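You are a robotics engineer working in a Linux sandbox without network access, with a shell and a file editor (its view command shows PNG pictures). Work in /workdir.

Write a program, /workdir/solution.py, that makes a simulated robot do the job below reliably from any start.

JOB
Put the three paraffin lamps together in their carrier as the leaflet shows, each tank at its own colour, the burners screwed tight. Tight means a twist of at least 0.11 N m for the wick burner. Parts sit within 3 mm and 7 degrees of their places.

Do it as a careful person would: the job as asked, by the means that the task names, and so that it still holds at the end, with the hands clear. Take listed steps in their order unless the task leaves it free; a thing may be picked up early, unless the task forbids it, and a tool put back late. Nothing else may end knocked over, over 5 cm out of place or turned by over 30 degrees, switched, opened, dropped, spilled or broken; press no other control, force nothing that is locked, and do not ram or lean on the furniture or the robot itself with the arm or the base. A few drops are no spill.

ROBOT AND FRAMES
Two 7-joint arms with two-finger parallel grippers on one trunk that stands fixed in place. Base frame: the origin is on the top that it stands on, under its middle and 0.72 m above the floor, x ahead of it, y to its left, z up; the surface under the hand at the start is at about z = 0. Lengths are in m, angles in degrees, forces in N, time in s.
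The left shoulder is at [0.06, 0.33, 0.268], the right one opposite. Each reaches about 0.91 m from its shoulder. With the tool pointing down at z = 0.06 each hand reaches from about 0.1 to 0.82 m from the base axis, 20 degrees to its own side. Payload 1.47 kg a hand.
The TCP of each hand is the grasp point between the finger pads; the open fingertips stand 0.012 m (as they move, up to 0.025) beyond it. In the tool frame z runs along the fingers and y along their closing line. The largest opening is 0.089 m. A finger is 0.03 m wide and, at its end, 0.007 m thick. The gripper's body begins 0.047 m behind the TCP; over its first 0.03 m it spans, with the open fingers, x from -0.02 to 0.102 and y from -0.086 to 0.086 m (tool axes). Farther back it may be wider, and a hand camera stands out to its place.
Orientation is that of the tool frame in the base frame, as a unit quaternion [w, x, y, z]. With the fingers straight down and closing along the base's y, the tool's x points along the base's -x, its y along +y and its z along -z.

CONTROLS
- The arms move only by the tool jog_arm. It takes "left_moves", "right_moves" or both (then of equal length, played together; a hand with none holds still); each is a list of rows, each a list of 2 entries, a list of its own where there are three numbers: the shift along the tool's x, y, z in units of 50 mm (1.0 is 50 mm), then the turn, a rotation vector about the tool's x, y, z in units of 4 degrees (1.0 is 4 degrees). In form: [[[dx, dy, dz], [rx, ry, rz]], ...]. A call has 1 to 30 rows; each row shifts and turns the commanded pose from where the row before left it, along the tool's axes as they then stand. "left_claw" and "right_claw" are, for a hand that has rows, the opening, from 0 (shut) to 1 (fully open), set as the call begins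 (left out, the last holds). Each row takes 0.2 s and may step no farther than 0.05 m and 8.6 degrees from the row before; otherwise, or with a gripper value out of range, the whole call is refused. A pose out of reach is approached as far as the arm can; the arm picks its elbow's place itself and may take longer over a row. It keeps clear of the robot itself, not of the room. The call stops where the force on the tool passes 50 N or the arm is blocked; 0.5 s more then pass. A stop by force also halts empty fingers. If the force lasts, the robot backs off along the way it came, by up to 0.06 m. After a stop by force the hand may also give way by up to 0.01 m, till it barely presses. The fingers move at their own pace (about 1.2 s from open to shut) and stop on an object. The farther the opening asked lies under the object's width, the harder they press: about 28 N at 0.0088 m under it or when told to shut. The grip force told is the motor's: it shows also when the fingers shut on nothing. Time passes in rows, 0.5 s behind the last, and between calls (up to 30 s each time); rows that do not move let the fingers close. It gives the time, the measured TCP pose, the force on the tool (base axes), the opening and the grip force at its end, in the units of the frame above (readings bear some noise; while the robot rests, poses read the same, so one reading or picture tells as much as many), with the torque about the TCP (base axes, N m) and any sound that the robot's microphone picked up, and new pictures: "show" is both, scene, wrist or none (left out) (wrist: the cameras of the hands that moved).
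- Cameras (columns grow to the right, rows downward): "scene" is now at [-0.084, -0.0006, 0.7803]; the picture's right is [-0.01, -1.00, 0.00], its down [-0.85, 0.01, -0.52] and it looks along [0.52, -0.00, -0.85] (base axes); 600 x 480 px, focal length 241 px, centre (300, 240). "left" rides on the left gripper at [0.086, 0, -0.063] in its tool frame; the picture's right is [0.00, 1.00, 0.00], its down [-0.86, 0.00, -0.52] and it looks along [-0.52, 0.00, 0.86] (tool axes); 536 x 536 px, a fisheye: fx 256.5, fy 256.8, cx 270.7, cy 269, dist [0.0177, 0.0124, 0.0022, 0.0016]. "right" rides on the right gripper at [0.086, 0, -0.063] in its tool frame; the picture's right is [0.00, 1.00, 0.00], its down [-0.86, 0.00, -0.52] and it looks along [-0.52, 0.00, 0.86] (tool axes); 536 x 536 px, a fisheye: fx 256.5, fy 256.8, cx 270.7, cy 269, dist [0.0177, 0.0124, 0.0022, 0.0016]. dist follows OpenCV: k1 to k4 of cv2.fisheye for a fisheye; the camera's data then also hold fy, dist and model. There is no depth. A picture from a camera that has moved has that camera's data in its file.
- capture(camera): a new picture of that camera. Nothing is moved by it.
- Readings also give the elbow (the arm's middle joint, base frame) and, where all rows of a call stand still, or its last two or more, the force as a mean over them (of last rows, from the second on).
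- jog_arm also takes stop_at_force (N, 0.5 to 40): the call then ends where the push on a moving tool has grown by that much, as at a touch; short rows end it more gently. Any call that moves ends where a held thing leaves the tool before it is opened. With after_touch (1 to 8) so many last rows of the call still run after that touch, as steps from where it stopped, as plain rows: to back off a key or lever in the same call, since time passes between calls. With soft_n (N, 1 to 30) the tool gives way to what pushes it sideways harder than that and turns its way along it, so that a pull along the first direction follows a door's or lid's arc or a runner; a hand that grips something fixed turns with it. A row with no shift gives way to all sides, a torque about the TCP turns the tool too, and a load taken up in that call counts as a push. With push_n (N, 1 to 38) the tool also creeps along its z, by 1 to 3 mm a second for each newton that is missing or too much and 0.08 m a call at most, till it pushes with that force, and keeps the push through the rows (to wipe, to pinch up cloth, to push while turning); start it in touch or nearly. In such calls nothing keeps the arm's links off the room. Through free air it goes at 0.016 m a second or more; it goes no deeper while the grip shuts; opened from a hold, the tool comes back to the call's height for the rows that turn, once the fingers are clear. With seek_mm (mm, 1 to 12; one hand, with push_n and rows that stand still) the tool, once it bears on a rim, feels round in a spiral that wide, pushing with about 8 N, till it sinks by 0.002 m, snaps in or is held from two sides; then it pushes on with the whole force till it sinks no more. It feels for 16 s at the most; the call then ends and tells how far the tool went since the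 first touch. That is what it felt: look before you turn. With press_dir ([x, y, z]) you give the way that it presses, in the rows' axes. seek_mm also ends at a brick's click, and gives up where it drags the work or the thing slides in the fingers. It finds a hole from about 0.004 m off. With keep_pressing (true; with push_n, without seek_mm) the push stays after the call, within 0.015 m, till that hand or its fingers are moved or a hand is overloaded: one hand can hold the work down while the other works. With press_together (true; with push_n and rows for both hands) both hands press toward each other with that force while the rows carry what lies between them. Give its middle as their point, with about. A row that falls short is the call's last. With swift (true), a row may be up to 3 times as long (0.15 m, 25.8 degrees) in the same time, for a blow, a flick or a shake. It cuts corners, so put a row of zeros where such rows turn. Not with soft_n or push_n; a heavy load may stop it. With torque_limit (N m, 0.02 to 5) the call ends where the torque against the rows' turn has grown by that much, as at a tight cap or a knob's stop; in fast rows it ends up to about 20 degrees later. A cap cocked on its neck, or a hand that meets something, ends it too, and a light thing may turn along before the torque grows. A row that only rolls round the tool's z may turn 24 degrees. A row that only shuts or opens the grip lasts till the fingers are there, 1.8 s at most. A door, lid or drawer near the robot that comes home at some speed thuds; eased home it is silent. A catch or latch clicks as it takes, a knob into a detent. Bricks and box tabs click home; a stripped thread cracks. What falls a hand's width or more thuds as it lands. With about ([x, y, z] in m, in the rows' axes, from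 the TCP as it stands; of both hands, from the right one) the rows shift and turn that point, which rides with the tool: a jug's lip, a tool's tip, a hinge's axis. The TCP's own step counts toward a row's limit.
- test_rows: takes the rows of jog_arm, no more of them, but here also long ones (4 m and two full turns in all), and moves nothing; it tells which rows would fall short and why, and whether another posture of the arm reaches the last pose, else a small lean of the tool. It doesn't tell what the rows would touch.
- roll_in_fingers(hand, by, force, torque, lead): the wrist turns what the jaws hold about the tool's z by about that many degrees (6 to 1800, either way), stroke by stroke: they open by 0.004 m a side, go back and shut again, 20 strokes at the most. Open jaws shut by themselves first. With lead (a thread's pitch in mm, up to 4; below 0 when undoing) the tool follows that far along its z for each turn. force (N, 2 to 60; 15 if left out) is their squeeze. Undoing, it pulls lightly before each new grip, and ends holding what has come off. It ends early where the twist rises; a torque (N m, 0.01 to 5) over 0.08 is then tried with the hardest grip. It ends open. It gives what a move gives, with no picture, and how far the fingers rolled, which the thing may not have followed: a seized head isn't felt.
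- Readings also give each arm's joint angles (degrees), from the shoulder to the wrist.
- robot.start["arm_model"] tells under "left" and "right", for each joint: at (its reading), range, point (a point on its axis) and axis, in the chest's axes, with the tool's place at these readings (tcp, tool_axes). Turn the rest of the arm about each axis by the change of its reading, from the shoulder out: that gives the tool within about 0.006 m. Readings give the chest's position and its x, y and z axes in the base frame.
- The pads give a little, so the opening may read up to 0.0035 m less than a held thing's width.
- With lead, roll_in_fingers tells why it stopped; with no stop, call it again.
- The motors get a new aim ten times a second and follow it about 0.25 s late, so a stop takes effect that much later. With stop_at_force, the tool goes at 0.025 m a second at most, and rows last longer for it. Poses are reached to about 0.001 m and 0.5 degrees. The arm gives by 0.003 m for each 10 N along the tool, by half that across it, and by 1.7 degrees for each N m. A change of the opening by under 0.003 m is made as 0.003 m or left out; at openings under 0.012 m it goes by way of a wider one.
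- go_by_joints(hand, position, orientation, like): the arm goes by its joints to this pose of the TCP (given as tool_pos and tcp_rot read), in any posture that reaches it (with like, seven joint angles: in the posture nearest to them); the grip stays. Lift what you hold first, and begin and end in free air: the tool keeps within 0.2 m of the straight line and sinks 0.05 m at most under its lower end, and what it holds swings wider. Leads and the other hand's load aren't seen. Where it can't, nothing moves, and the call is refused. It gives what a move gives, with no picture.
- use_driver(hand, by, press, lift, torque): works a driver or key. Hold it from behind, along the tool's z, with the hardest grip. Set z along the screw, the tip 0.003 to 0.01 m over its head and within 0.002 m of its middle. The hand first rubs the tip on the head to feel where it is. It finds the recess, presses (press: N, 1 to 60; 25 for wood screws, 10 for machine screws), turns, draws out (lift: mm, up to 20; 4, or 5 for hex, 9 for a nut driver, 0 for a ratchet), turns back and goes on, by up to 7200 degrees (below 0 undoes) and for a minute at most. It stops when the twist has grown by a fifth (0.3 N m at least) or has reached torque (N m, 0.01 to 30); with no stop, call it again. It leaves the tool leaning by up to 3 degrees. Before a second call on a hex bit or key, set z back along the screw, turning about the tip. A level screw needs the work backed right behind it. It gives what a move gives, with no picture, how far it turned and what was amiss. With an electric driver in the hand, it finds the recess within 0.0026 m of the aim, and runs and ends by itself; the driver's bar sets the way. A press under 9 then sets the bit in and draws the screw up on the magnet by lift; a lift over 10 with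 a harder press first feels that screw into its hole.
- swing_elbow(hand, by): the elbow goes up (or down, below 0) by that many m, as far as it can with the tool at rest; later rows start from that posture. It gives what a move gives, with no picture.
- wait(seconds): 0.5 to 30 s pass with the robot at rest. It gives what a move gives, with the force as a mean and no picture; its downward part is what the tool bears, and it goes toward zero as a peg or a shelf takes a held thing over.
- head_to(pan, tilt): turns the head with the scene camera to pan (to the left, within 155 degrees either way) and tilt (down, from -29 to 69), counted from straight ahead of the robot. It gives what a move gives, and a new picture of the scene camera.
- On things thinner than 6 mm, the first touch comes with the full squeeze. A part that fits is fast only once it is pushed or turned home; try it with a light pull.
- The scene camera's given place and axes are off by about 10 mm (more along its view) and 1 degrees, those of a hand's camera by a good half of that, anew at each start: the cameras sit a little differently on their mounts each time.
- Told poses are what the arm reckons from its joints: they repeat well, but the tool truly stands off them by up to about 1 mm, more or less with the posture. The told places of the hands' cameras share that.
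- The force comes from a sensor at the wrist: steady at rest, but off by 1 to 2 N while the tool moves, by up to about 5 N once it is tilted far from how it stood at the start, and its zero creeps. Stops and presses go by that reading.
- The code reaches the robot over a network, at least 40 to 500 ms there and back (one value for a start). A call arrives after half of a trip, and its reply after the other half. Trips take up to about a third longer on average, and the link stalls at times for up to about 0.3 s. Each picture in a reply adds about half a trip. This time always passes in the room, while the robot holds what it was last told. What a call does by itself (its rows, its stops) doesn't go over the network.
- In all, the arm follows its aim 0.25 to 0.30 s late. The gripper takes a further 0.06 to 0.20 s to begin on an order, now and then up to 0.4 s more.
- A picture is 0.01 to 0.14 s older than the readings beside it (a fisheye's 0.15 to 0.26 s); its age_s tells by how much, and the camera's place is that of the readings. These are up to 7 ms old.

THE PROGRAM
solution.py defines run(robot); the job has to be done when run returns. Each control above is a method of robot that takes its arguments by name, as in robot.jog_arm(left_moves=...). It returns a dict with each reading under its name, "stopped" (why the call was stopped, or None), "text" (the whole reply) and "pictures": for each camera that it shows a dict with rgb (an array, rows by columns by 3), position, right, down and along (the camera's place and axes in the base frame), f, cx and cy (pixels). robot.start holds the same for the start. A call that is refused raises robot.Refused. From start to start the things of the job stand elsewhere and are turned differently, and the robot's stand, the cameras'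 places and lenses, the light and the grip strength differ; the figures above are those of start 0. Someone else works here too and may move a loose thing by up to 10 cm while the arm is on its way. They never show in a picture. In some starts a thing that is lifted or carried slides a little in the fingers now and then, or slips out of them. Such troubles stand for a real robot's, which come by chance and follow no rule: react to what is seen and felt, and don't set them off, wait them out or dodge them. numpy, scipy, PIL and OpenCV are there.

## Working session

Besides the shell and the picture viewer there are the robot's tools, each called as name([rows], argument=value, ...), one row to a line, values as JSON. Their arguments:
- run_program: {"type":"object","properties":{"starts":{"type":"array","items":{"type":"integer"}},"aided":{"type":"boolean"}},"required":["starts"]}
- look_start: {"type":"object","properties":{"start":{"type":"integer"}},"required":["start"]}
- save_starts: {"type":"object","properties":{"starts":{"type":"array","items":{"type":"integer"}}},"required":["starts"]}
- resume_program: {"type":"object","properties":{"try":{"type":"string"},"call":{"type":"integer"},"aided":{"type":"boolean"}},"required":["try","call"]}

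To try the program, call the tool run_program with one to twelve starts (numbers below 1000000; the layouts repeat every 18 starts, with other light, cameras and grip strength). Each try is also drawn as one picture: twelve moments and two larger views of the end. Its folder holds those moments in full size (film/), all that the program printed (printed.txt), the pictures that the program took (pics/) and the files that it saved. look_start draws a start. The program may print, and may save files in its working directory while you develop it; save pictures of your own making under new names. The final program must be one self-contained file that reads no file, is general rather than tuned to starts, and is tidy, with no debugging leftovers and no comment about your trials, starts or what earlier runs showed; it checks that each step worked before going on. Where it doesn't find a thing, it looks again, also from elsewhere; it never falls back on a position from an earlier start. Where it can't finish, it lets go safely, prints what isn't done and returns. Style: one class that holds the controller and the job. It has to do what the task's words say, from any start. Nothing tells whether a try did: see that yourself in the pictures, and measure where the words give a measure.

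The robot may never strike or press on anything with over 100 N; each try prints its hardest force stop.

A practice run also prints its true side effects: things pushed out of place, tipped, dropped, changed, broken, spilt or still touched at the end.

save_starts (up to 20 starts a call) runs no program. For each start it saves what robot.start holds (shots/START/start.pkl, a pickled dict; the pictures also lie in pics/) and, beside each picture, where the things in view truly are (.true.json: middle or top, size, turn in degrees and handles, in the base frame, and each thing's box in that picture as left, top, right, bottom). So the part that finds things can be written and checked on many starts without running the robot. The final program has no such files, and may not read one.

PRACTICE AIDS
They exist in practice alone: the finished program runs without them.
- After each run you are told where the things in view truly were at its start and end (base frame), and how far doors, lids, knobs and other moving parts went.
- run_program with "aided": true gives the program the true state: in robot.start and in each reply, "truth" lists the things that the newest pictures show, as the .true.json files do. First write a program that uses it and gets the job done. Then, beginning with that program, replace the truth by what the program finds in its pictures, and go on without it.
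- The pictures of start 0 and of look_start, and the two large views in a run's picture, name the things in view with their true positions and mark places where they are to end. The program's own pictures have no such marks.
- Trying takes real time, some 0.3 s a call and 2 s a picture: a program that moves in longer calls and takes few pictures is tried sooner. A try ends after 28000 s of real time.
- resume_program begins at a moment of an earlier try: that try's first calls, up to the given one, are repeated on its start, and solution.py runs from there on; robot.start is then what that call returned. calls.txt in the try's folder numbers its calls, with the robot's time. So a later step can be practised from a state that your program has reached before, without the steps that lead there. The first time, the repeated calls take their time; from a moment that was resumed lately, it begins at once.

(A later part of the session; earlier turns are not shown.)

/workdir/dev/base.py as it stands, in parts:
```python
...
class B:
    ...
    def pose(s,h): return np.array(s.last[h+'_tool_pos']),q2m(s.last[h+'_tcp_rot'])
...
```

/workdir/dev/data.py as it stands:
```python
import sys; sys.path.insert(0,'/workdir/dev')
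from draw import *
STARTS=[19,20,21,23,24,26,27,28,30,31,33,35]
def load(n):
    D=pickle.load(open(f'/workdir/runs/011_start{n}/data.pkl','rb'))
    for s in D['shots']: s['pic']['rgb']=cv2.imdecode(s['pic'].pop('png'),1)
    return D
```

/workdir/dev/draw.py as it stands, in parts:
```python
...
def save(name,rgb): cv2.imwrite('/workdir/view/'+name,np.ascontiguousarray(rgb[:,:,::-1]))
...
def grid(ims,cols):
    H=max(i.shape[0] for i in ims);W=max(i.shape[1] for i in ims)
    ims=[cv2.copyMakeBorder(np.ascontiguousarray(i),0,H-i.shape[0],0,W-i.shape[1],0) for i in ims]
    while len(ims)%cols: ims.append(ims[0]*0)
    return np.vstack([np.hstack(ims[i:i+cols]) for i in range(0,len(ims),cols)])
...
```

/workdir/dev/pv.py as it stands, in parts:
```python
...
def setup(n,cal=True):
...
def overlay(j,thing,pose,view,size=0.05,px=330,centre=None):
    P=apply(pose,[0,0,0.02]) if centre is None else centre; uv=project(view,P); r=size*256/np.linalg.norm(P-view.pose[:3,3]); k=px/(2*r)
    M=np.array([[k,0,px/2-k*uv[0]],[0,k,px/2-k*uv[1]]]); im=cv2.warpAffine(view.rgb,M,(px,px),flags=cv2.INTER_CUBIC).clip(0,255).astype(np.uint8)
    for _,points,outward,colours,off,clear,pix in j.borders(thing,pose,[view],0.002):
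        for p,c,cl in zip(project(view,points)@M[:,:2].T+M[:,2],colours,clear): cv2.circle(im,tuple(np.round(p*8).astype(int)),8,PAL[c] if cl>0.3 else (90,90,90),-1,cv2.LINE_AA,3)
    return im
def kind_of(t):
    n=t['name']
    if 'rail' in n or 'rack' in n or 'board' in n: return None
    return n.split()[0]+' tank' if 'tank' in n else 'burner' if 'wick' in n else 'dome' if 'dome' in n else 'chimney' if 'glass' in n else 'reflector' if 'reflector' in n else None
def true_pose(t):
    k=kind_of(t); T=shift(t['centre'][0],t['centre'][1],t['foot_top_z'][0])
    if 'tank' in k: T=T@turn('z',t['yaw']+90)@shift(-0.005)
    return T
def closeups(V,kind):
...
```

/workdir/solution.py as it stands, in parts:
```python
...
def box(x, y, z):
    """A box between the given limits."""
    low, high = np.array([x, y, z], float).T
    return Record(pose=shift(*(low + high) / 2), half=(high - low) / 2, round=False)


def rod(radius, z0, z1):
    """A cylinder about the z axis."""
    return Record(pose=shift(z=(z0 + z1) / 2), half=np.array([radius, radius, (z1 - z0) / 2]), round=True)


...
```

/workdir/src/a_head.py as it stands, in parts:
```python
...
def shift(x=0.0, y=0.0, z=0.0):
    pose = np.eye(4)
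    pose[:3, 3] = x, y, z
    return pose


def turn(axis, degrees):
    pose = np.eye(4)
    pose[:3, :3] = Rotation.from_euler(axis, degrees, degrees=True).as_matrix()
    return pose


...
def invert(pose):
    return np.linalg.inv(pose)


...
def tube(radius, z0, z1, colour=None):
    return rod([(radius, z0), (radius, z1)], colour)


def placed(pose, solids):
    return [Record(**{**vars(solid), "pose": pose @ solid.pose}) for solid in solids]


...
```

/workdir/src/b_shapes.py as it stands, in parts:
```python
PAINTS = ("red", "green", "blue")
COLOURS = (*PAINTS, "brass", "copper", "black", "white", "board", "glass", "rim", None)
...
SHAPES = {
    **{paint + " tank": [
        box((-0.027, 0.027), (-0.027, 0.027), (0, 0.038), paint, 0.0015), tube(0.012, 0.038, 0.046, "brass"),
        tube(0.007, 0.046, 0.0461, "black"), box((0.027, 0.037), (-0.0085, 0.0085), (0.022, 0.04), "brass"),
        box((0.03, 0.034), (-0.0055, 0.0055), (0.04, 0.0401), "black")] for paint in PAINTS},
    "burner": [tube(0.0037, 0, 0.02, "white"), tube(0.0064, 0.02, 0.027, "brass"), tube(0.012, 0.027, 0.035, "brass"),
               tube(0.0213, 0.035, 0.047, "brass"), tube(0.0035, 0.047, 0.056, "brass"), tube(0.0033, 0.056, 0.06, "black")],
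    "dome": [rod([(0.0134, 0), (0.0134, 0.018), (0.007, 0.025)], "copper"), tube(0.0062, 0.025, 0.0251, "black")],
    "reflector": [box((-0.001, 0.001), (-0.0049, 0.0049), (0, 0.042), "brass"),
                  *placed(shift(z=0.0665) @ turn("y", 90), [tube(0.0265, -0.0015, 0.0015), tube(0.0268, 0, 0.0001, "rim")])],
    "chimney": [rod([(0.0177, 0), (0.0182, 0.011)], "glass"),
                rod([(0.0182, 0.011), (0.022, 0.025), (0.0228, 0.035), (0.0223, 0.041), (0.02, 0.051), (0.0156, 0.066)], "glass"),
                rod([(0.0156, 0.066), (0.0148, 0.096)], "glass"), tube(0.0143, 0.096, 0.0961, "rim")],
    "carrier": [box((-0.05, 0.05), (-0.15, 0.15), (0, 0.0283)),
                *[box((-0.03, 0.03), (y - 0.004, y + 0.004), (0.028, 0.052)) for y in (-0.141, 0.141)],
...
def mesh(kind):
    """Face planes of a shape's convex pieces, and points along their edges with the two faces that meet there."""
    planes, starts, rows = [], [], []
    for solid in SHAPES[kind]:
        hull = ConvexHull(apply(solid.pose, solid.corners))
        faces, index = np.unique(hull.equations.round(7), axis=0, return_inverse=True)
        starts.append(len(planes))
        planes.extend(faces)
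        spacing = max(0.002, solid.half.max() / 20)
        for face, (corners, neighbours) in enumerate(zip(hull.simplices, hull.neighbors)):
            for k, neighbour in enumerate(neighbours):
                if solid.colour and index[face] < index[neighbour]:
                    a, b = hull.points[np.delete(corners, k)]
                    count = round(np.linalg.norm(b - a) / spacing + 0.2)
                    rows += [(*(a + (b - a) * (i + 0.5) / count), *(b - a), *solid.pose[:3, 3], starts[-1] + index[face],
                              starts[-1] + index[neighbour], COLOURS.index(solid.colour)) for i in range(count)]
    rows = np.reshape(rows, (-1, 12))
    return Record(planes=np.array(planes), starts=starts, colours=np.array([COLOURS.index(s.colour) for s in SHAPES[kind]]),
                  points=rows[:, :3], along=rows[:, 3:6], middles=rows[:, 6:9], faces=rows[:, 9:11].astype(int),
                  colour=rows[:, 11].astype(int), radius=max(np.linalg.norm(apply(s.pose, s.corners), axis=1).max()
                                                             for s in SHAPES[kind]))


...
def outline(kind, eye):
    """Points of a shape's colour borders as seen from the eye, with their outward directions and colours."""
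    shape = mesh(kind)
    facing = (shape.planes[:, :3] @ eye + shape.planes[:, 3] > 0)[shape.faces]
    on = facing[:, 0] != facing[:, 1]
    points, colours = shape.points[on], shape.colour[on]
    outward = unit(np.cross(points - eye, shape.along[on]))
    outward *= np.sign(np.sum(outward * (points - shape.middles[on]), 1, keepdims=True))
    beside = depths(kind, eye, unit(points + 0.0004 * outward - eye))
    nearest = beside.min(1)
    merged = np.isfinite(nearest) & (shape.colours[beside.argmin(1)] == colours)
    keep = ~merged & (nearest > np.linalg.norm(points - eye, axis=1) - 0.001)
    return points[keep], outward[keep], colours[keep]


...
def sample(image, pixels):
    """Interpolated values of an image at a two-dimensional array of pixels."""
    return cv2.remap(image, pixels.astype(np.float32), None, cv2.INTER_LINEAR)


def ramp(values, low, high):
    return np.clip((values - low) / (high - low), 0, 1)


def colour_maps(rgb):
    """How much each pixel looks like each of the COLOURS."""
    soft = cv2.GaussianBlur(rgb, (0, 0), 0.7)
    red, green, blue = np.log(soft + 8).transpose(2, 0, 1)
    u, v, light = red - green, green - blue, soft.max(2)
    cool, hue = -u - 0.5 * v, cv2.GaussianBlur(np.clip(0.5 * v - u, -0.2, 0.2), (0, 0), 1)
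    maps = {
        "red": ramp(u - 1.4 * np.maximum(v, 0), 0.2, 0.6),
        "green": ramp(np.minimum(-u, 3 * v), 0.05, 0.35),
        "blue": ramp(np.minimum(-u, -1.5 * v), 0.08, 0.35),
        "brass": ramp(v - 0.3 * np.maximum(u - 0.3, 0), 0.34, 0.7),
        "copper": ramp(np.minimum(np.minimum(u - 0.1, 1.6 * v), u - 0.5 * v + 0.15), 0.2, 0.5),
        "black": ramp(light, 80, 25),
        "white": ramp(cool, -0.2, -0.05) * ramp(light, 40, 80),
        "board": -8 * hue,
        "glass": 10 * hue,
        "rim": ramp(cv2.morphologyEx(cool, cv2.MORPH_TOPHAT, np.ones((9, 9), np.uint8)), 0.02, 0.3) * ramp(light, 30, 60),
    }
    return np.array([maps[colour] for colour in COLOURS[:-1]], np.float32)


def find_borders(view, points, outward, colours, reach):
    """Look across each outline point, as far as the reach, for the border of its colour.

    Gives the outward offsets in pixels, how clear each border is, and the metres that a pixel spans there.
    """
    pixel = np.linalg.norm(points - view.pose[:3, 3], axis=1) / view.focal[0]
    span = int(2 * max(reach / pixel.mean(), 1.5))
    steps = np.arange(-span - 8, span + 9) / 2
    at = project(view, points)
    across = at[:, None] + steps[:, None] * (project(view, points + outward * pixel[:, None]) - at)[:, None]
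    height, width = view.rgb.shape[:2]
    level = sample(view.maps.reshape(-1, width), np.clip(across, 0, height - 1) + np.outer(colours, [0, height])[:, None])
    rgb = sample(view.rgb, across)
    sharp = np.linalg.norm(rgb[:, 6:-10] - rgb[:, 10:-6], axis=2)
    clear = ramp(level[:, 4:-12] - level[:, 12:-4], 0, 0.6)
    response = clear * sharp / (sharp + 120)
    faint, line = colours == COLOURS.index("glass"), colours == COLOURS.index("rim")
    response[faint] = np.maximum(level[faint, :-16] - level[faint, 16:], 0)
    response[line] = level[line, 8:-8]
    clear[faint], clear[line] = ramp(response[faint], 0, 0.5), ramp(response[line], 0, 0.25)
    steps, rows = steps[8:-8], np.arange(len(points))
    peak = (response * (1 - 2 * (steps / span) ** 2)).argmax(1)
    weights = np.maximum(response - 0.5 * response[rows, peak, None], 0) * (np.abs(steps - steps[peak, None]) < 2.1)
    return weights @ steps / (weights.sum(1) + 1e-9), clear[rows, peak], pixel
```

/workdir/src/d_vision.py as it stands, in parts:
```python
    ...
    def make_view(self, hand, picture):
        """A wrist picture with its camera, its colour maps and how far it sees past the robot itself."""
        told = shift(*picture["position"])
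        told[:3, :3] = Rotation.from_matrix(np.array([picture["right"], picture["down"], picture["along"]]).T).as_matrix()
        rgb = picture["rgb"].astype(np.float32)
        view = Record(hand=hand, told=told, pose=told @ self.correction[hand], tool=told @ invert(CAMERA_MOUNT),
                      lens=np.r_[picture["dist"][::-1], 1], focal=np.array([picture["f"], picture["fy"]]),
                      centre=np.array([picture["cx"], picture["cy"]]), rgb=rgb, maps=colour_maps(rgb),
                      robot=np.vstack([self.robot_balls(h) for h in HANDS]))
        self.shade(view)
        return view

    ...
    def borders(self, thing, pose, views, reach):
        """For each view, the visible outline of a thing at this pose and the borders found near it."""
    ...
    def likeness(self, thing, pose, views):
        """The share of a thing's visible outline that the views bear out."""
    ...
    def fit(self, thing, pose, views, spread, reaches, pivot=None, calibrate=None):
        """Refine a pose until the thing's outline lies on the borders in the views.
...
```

View /workdir/view/a.png

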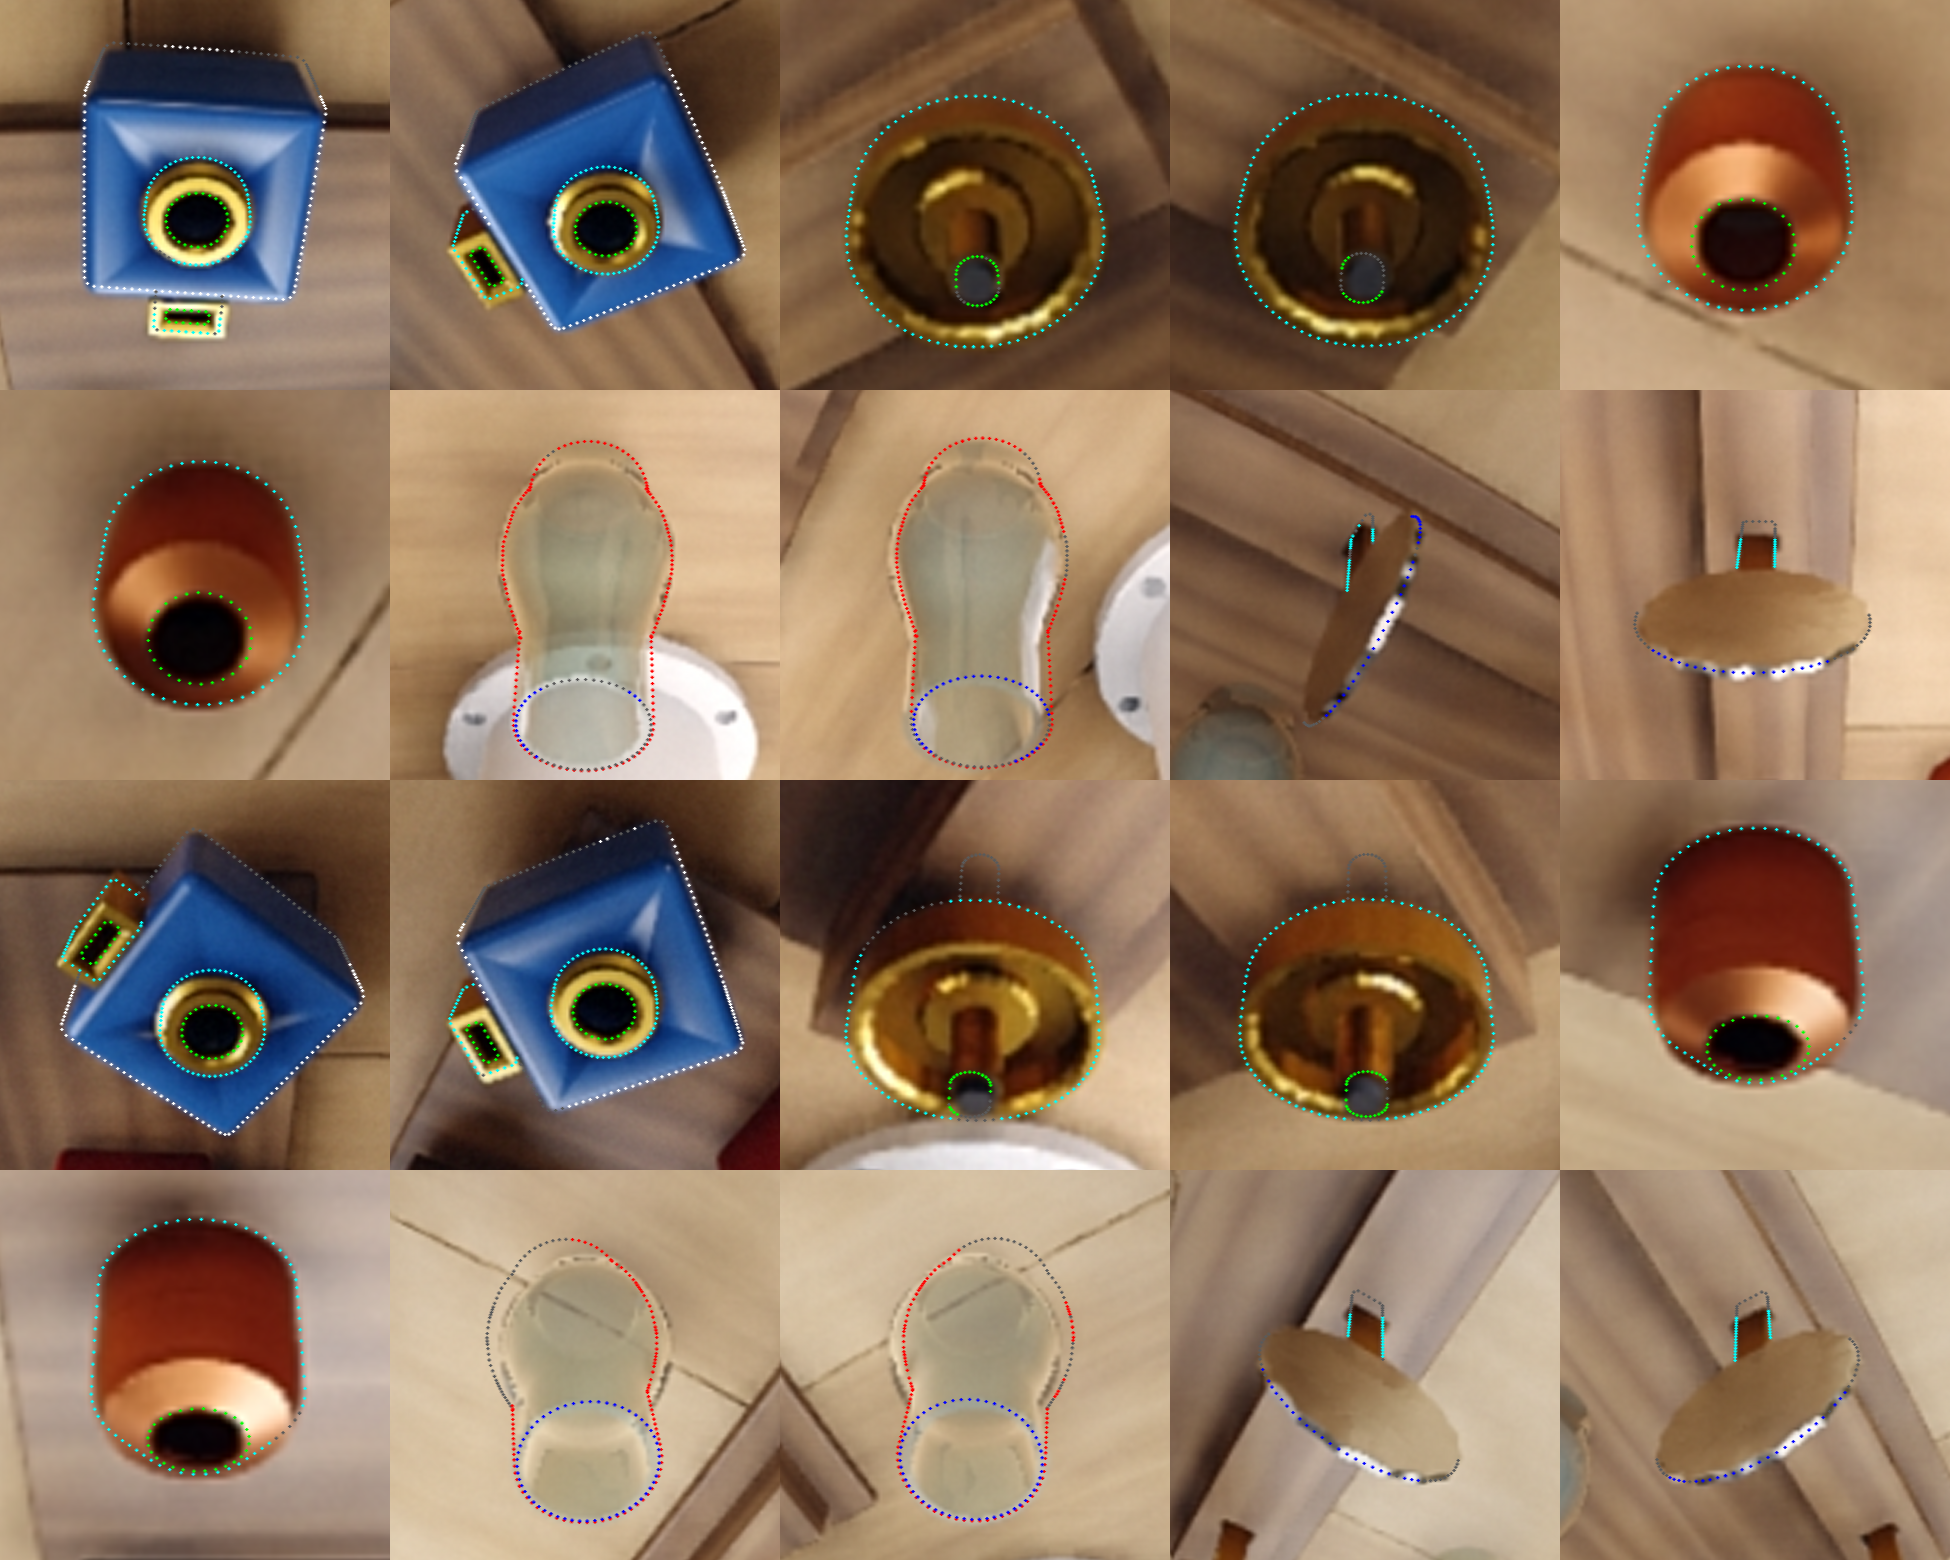

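```bash
cd /workdir; python - <<'EOF'
s=open('src/b_shapes.py').read()
s=s.replace('''    return cv2.remap(image, pixels.astype(np.float32), None, cv2.INTER_LINEAR)''','''    return cv2.remap(image, pixels.astype(np.float32), None, cv2.INTER_LINEAR) / np.float32(255)''')
s=s.replace("cv2.GaussianBlur(rgb, (0, 0), 0.7)","cv2.GaussianBlur(rgb.astype(np.float32), (0, 0), 0.7)")
s=s.replace("cv2.GaussianBlur(np.clip(0.5 * v - u, -0.2, 0.2), (0, 0), 1)","cv2.GaussianBlur(ramp(0.5 * v - u, -0.2, 0.2), (0, 0), 1)")
s=s.replace('"board": -8 * hue','"board": 1 - hue').replace('"glass": 10 * hue','"glass": hue')
s=s.replace("ramp(np.minimum(-u, -1.5 * v), 0.08, 0.35)","ramp(-v - 0.3 * u, -0.04, 0.3)").replace("ramp(np.minimum(-u, 3 * v), 0.05, 0.35)","ramp(np.minimum(-u, 3 * v), 0, 0.35)")
s=s.replace("return np.array([maps[colour] for colour in COLOURS[:-1]], np.float32)","return np.array([255 * maps[colour] for colour in COLOURS[:-1]], np.uint8)")
s=s.replace("sharp / (sharp + 120)","sharp / (sharp + 0.5)")
s=s.replace('''    clear = ramp(level[:, 4:-12] - level[:, 12:-4], 0, 0.6)''','''    clear = ramp(level[:, 4:-12] - level[:, 12:-4], 0, np.where(colours == COLOURS.index("board"), 0.12, 0.6)[:, None])''')
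s=s.replace("ramp(response[faint], 0, 0.5)","ramp(response[faint], 0, 0.12)")
open('src/b_shapes.py','w').write(s)
s=open('src/d_vision.py').read()
s=s.replace('''        rgb = picture["rgb"].astype(np.float32)\n''','''        rgb = np.ascontiguousarray(picture["rgb"], np.uint8)\n''')
open('src/d_vision.py','w').write(s)
EOF
cat > dev/shapefit.py <<'EOF'
from pv import *
import pv
kind=sys.argv[1]
def tank(p,paint): return [box((-p[0],p[0]),(-p[0],p[0]),(0,p[1]),paint,p[2]),tube(p[3],p[11],0.046,'brass'),tube(p[4],0.046,0.0461,'black'),box((0.027,p[5]),(-p[6],p[6]),(p[7],p[12]),'brass'),box((p[8],p[9]),(-p[10],p[10]),(p[12],p[12]+1e-4),'black')]
def build(p):
    p=np.array(p)/1000
    if kind=='tank':
        for paint in PAINTS: SHAPES[paint+' tank']=tank(p,paint)
    if kind=='dome': SHAPES['dome']=[rod([(p[0],0),(p[0],p[1]),(p[2],p[3])],'copper'),tube(p[4],p[3],p[3]+1e-4,'black')]
    if kind=='burner': SHAPES['burner']=[tube(p[0],0,p[1],'white'),tube(p[2],p[1],p[3],'brass'),tube(p[4],p[3],p[5],'brass'),tube(p[6],p[5],p[7],'brass'),tube(p[8],p[7],p[9],'brass'),tube(p[10],p[9],p[11],'black')]
    if kind=='chimney': SHAPES['chimney']=[rod([(.0177-p[0],0+p[4]),(.0182-p[0],.011)],'glass'),rod([(.0182-p[0],.011),(.022-p[1],.025),(.0228-p[1],.035),(.0223-p[1],.041),(.02-p[1],.051),(.0156-p[2],.066)],'glass'),rod([(.0156-p[2],.066),(.0148-p[2],.095)],'glass'),tube(p[3],p[5],p[5]+1e-4,'rim')]
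    if kind=='reflector': SHAPES['reflector']=[box((-p[0],p[0]),(-p[1],p[1]),(0,0.042),'brass'),*placed(shift(z=p[2])@turn('y',90),[tube(p[3]-0.0003,-0.0015,0.0015),tube(p[3],0,0.0001,'rim')])]
    mesh.cache_clear()
p0=dict(tank=[27,38,1.5,12,7,38,9.5,22,30,34,5.5,38,40],dome=[13.4,18,8,25,6.2],burner=[3.7,20,6.4,27,12,35,21.3,47,3.5,56,3.3,60],chimney=[2,2.5,1.5,14.3,2,96],reflector=[1,4.9,66.5,26.8])[kind]
build(p0); items=[]
for n in STARTS:
    if n in(28,33): continue
    j,V=setup(n)
    for t,vs in closeups(V,kind):
        th=Record(kind=kind_of(t),pose=true_pose(t)); sp=[3,3,0.01,0.01,0.01,2]; extra=[]
        if kind=='reflector':
            sp=[3,3,0.01,1,1,1]; extra=[Record(kind='rail',pose=shift(*th.pose[:2,3]))]
        if kind=='burner' and t['tilt']<3: extra=[Record(kind='rack',pose=shift(*th.pose[:2,3])@turn('z',a)) for a in(0,60,120)]
        if t['tilt']>3:
            if kind not in('burner','chimney'): continue
            j.things=[]; sp=[5,5,5,20,20,20]; h=0.036 if kind=='burner' else 0.048
            H=[j.fit(th,shift(*t['centre'])@turn('z',a)@turn('y',t['tilt'])@shift(z=-h),vs,sp,[8,6,4,3,2,1],shift(*t['centre'])) for a in range(0,360,30)]
            th.pose=max(H,key=lambda P:j.likeness(th,P,vs))
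        items.append([th,vs,sp,extra,t])
    del V
def evalp(p,refit=False):
    build(p); tot=0
    for it in items:
        th,vs,sp,extra,t=it; j.things=extra
        P=j.fit(th,th.pose,vs,sp,[2,1,1] if refit else [1])
        if refit: th.pose=P
        for *_,col,off,cl,pix in j.borders(th,P,vs,0.002):
            w=np.where(col==COLOURS.index('glass'),3,1); tot+=np.mean(cl*np.exp(-(off/w)**2))
    return tot/len(items)/2
p=np.array(p0,float); evalp(p,True); print(len(items),evalp(p,True))
for step in(1,0.5,0.25,0.15):
    for i in range(len(p)):
        e=np.eye(len(p))[i]*step; f=[evalp(p-e),evalp(p),evalp(p+e)] if p[i]>step else [0,1,0]; c=f[0]+f[2]-2*f[1]
        p+=e*(np.clip((f[0]-f[2])/(2*c),-1,1) if c<0 else np.sign(f[2]-f[0]))
    print(p.round(2),round(evalp(p,True),3),flush=True)
ims=[];err=[]
for k,(th,vs,sp,extra,t) in enumerate(items):
    j.things=extra
    if t['tilt']<3:
        P=j.fit(th,th.pose,vs,[5,5,3,5,5,5],[3,2,1,1]); d=invert(true_pose(t))@P; err.append(np.r_[(P-true_pose(t))[:3,3]*1e3,Rotation.from_matrix(d[:3,:3]).as_rotvec(degrees=True)])
    if k%2==0 or t['tilt']>90: ims.append(overlay(j,th,th.pose,vs[k//2%len(vs)],dict(dome=.025,burner=.04).get(kind,.055),390,np.array(t['centre'])))
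print('free fit mean',np.mean(err,0).round(2),'sd',np.std(err,0).round(2))
save(kind+'.png',grid(ims[-10:],5))
EOF
cd dev; export OMP_NUM_THREADS=1 OPENBLAS_NUM_THREADS=1; (python shapefit.py tank; python shapefit.py dome; python shapefit.py reflector) > /tmp/o1 2>&1 & (python shapefit.py burner; python shapefit.py chimney) > /tmp/o2 2>&1; wait; cat /tmp/o1 /tmp/o2; python - <<'EOF'
import cv2,numpy as np
cv2.imwrite('/workdir/view/a.png',np.vstack([cv2.imread(f'/workdir/view/{n}.png')[-k:] for n,k in(('tank',390),('burner',780),('chimney',390))]))
EOF
```

```text
18 0.4737901943913626
[26.77 39.    2.05 11.    7.47 37.48  9.73 21.   29.48 35.    4.99 37.49 39.39] 0.595
[26.73 39.5   2.22 11.21  7.48 37.49  9.87 20.5  29.6  34.87  5.18 37.48 39.32] 0.622
[26.69 39.75  2.28 11.27  7.51 37.44  9.85 20.25 29.61 34.8   5.24 37.62 39.47] 0.632
[26.66 39.9   2.3  11.31  7.53 37.45  9.84 20.1  29.68 34.8   5.2  37.77 39.49] 0.636
free fit mean [ 0.31  0.05 -0.    0.22 -0.12  0.08] sd [0.61 0.45 0.38 0.43 0.57 0.3 ]
28 0.5653984131635511
[13.34 19.    8.31 24.85  5.2 ] 0.633
[13.07 19.35  8.81 25.05  5.7 ] 0.725
[13.05 19.34  8.88 25.21  5.6 ] 0.731
[13.04 19.39  8.78 25.22  5.59] 0.731
free fit mean [ 0.44  0.3  -0.12 -0.07 -0.15 -0.03] sd [0.71 0.65 0.7  0.43 0.32 1.51]
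10 0.4950111591366806
[ 1.    4.89 66.3  26.55] 0.504
[ 0.78  4.9  66.41 26.4 ] 0.51
[ 0.77  4.85 66.56 26.29] 0.512
[ 0.82  4.81 66.65 26.16] 0.512
free fit mean [ 1.73 -0.05  0.35 -0.34 -1.37 -0.26] sd [0.83 0.48 1.11 0.87 0.37 0.52]
30 0.4833427827690861
[ 2.7  20.35  6.18 27.1  11.95 35.44 21.12 46.27  4.5  57.    2.3  59.  ] 0.583
[ 2.2  20.19  6.17 27.21 11.87 35.3  21.09 46.33  4.04 57.04  2.08 59.31] 0.594
[ 2.45 20.44  6.23 27.17 11.85 35.26 21.08 46.27  4.29 57.08  2.33 59.56] 0.6
[ 2.6  20.38  6.26 27.09 11.84 35.11 21.07 46.24  4.17 57.16  2.48 59.71] 0.604
free fit mean [-0.15  2.99  0.16  4.43  0.17 -0.09] sd [1.17 3.82 1.01 5.39 1.44 1.5 ]
29 0.6036757153107074
[ 1.    3.5   2.5  13.3   3.   96.08] 0.715
[ 1.5   3.05  2.78 13.55  3.5  96.26] 0.753
[ 1.75  2.85  3.03 13.54  3.75 96.05] 0.757
[ 1.9   2.7   2.98 13.55  3.9  96.12] 0.758
free fit mean [ 0.51  0.43 -0.11  0.15 -0.11  0.06] sd [0.81 1.14 0.52 0.54 0.44 0.39]
```

View /workdir/view/a.png

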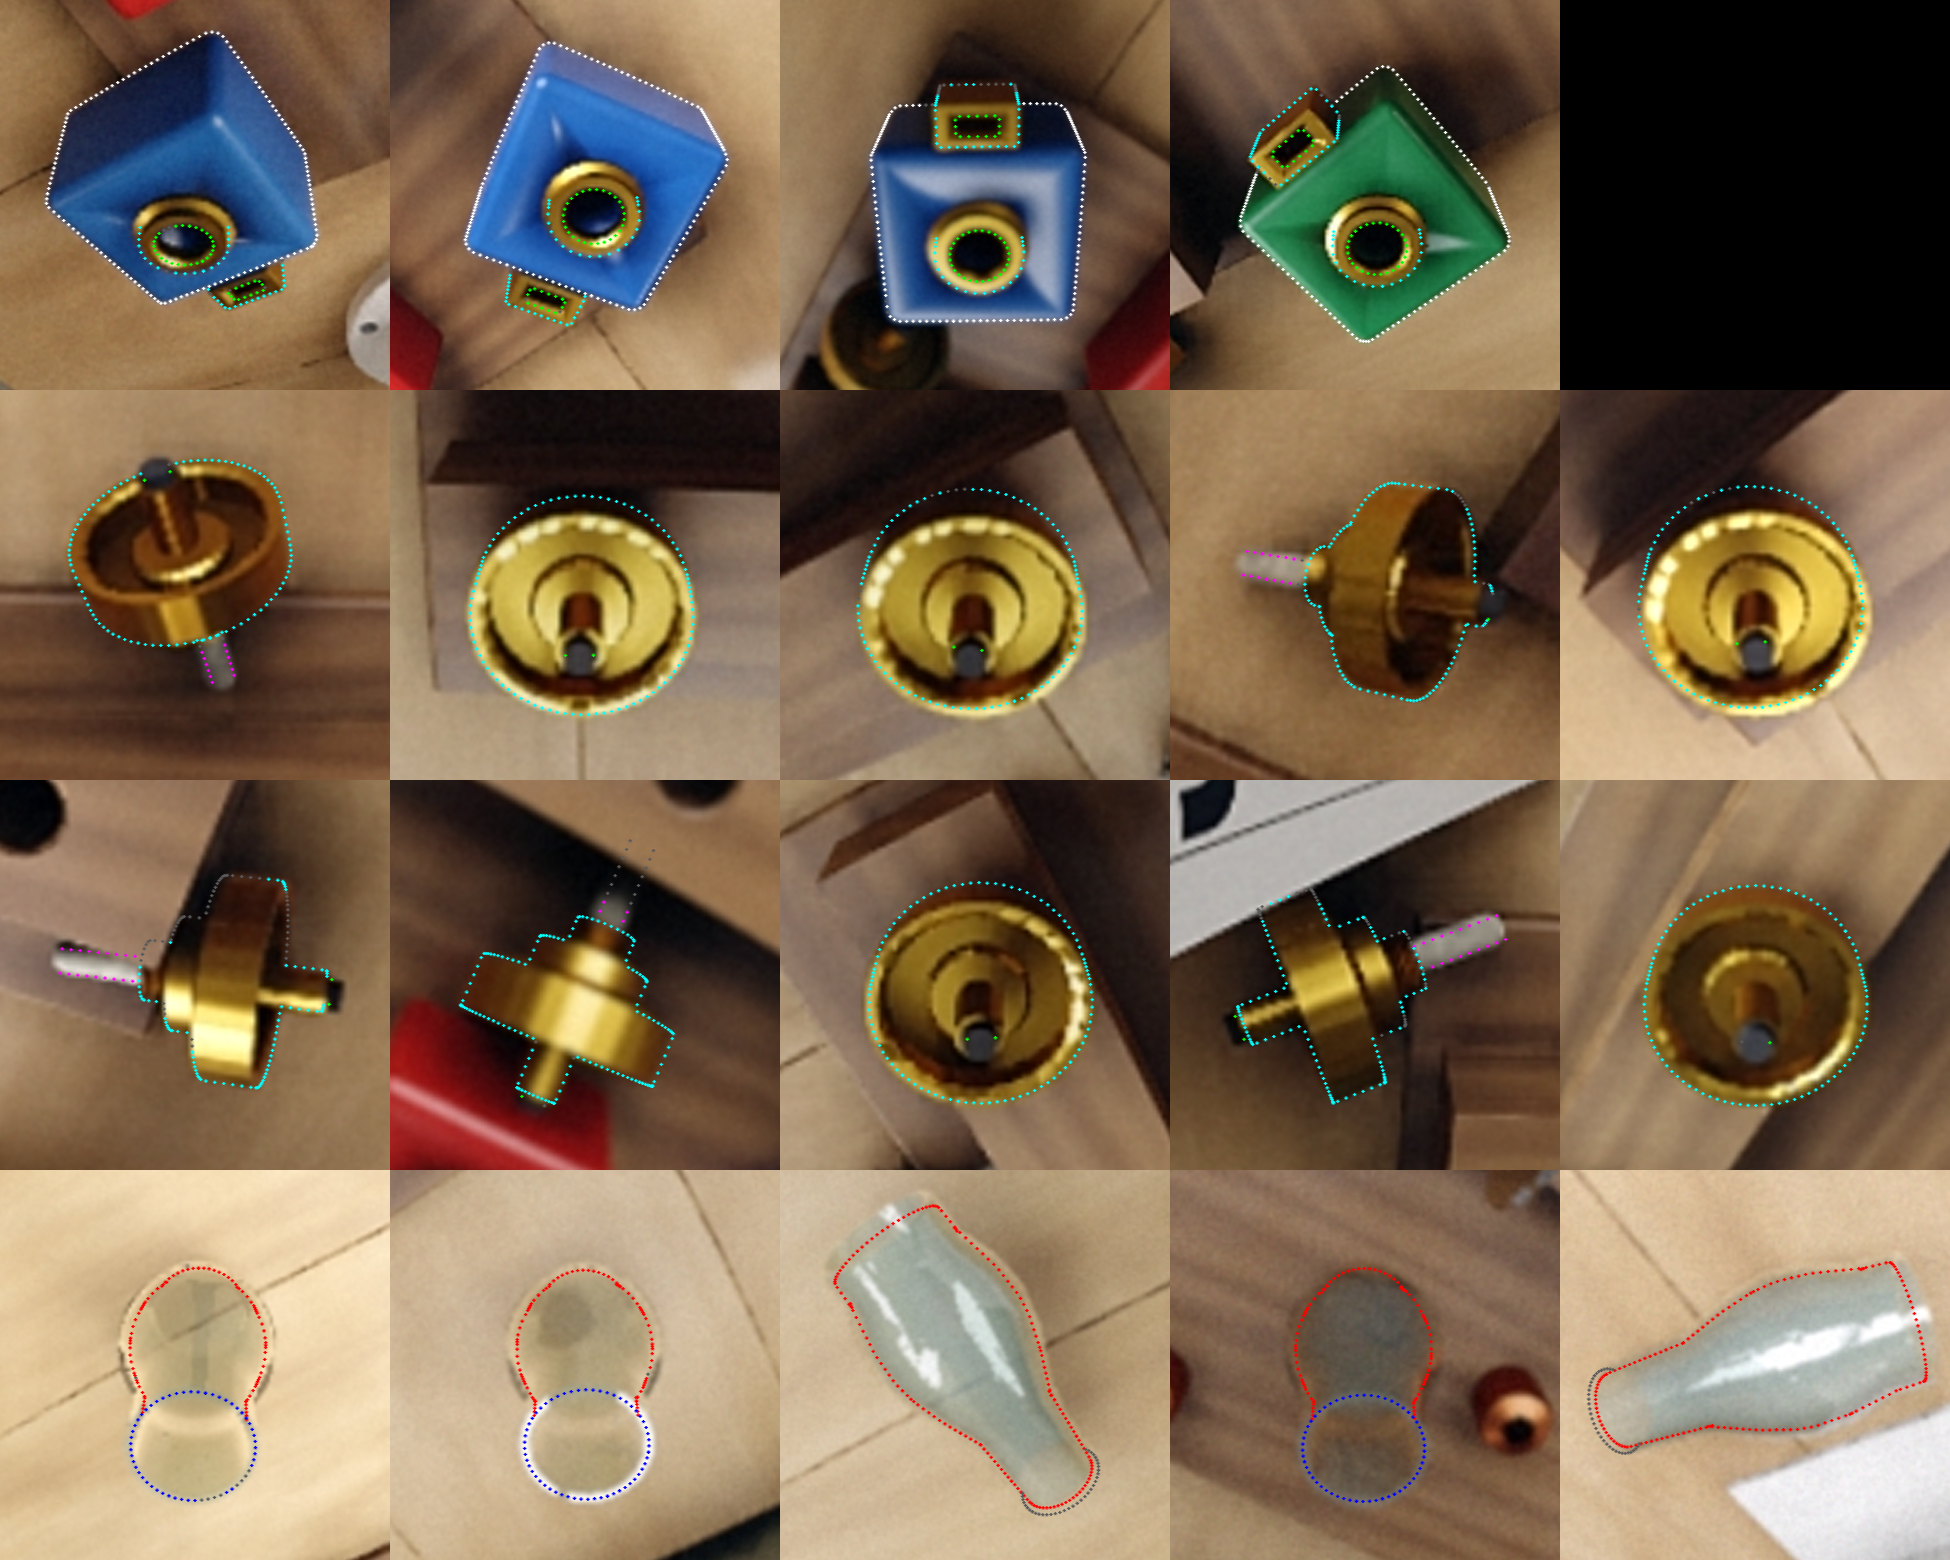

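```bash
cd /workdir; python - <<'EOF'
s=open('src/b_shapes.py').read()
old=s[s.index('    **{paint + " tank"'):s.index('    "carrier"')]
new='''    **{paint + " tank": [
        box((-0.0267, 0.0267), (-0.0267, 0.0267), (0, 0.04), paint, 0.0023), tube(0.0114, 0.04, 0.046, "brass"),
        tube(0.0075, 0.046, 0.0461, "black"), box((0.027, 0.0375), (-0.0098, 0.0098), (0.02, 0.0395), "brass"),
        box((0.0297, 0.0348), (-0.0052, 0.0052), (0.0395, 0.0396), "black")] for paint in PAINTS},
    "burner": [tube(0.0027, 0, 0.0203, "white"), tube(0.0063, 0.0203, 0.027, "brass"), tube(0.0119, 0.027, 0.035, "brass"),
               tube(0.0212, 0.035, 0.0466, "brass"), tube(0.0042, 0.0466, 0.057, "brass"), tube(0.003, 0.057, 0.06, "black")],
    "dome": [rod([(0.0131, 0), (0.0131, 0.0194), (0.0088, 0.0251)], "copper"), tube(0.0056, 0.0251, 0.0252, "black")],
    "reflector": [box((-0.0008, 0.0008), (-0.0049, 0.0049), (0, 0.042), "brass"),
                  *placed(shift(z=0.0665) @ turn("y", 90), [tube(0.0261, -0.0015, 0.0015), tube(0.0264, 0, 0.0001, "rim")])],
    "chimney": [rod([(0.0182, 0), (0.0187, 0.011)], "glass"),
                rod([(0.0187, 0.011), (0.022, 0.025), (0.0228, 0.035), (0.0223, 0.041), (0.02, 0.051), (0.0156, 0.066)], "glass"),
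                rod([(0.0156, 0.066), (0.0148, 0.096)], "glass"), tube(0.0136, 0.096, 0.0961, "rim")],
'''
s=s.replace(old,new)
s=s.replace("count = round(np.linalg.norm(b - a) / spacing + 0.2)","count = max(round(np.linalg.norm(b - a) / spacing), int(solid.round))")
s=s.replace('''        "brass": ramp(v - 0.3 * np.maximum(u - 0.3, 0), 0.34, 0.7),''','''        "brass": np.maximum(ramp(v - 0.3 * np.maximum(u - 0.3, 0), 0.34, 0.7),
                            ramp(v - u, 0.13, 0.3) * ramp(u, -0.08, 0) * ramp(light, 130, 190)),''')
s=s.replace('''    return points[keep], outward[keep], colours[keep]''','''    untinted = np.where(colours == COLOURS.index("glass"), 0.0027, 0)[:, None]
    return (points - untinted * outward)[keep], outward[keep], colours[keep]''')
s=s.replace('"black": ramp(light, 80, 25)','"black": ramp(light, 100, 30)')
open('src/b_shapes.py','w').write(s)
s=open('dev/shapefit.py').read()
s=s.replace("burner=[3.7,20,6.4,27,12,35,21.3,47,3.5,56,3.3,60]","burner=[2.7,20.3,6.3,27,11.9,35,21.2,46.6,4.2,57,3,60]").replace("for step in(1,0.5,0.25,0.15)","for step in(0.5,0.25,0.15)")
s=s.replace("tank=[27,38,1.5,12,7,38,9.5,22,30,34,5.5,38,40]","tank=[26.7,40,2.3,11.4,7.5,37.5,9.8,20,29.7,34.8,5.2,40,39.5]").replace("tube(p[3],p[11],0.046","tube(p[3],p[1],0.046")
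open('dev/shapefit.py','w').write(s)
EOF
cd dev; export OMP_NUM_THREADS=1 OPENBLAS_NUM_THREADS=1; python shapefit.py tank > /tmp/o1 2>&1 & python shapefit.py burner > /tmp/o2 2>&1; wait; cat /tmp/o1 /tmp/o2; cp ../view/burner.png ../view/a.png
```

```text
18 0.6285254926264648
[26.63 40.06  2.33 11.9   7.49 37.45  9.87 19.74 29.2  34.78  5.36 40.   39.9 ] 0.641
[26.61 40.24  2.39 11.98  7.52 37.37  9.85 19.49 29.17 34.92  5.24 40.   40.15] 0.645
[26.59 40.31  2.42 12.    7.55 37.31  9.85 19.64 29.11 34.96  5.09 40.   40.18] 0.645
free fit mean [ 0.34  0.09 -0.14  0.23 -0.1   0.06] sd [0.58 0.47 0.4  0.4  0.56 0.32]
30 0.5594292703970877
[ 2.57 20.22  6.27 26.97 11.75 35.5  21.08 46.38  3.7  56.95  3.11 60.09] 0.571
[ 2.67 20.23  6.52 26.95 11.8  35.25 21.1  46.33  3.89 57.2   3.17 60.04] 0.577
[ 2.67 20.28  6.49 27.01 11.95 35.23 21.11 46.33  4.04 57.05  3.17 60.  ] 0.578
free fit mean [ 0.2  -0.31  0.1  -0.37 -0.17 -0.17] sd [0.58 0.55 0.36 0.74 0.67 1.42]
```

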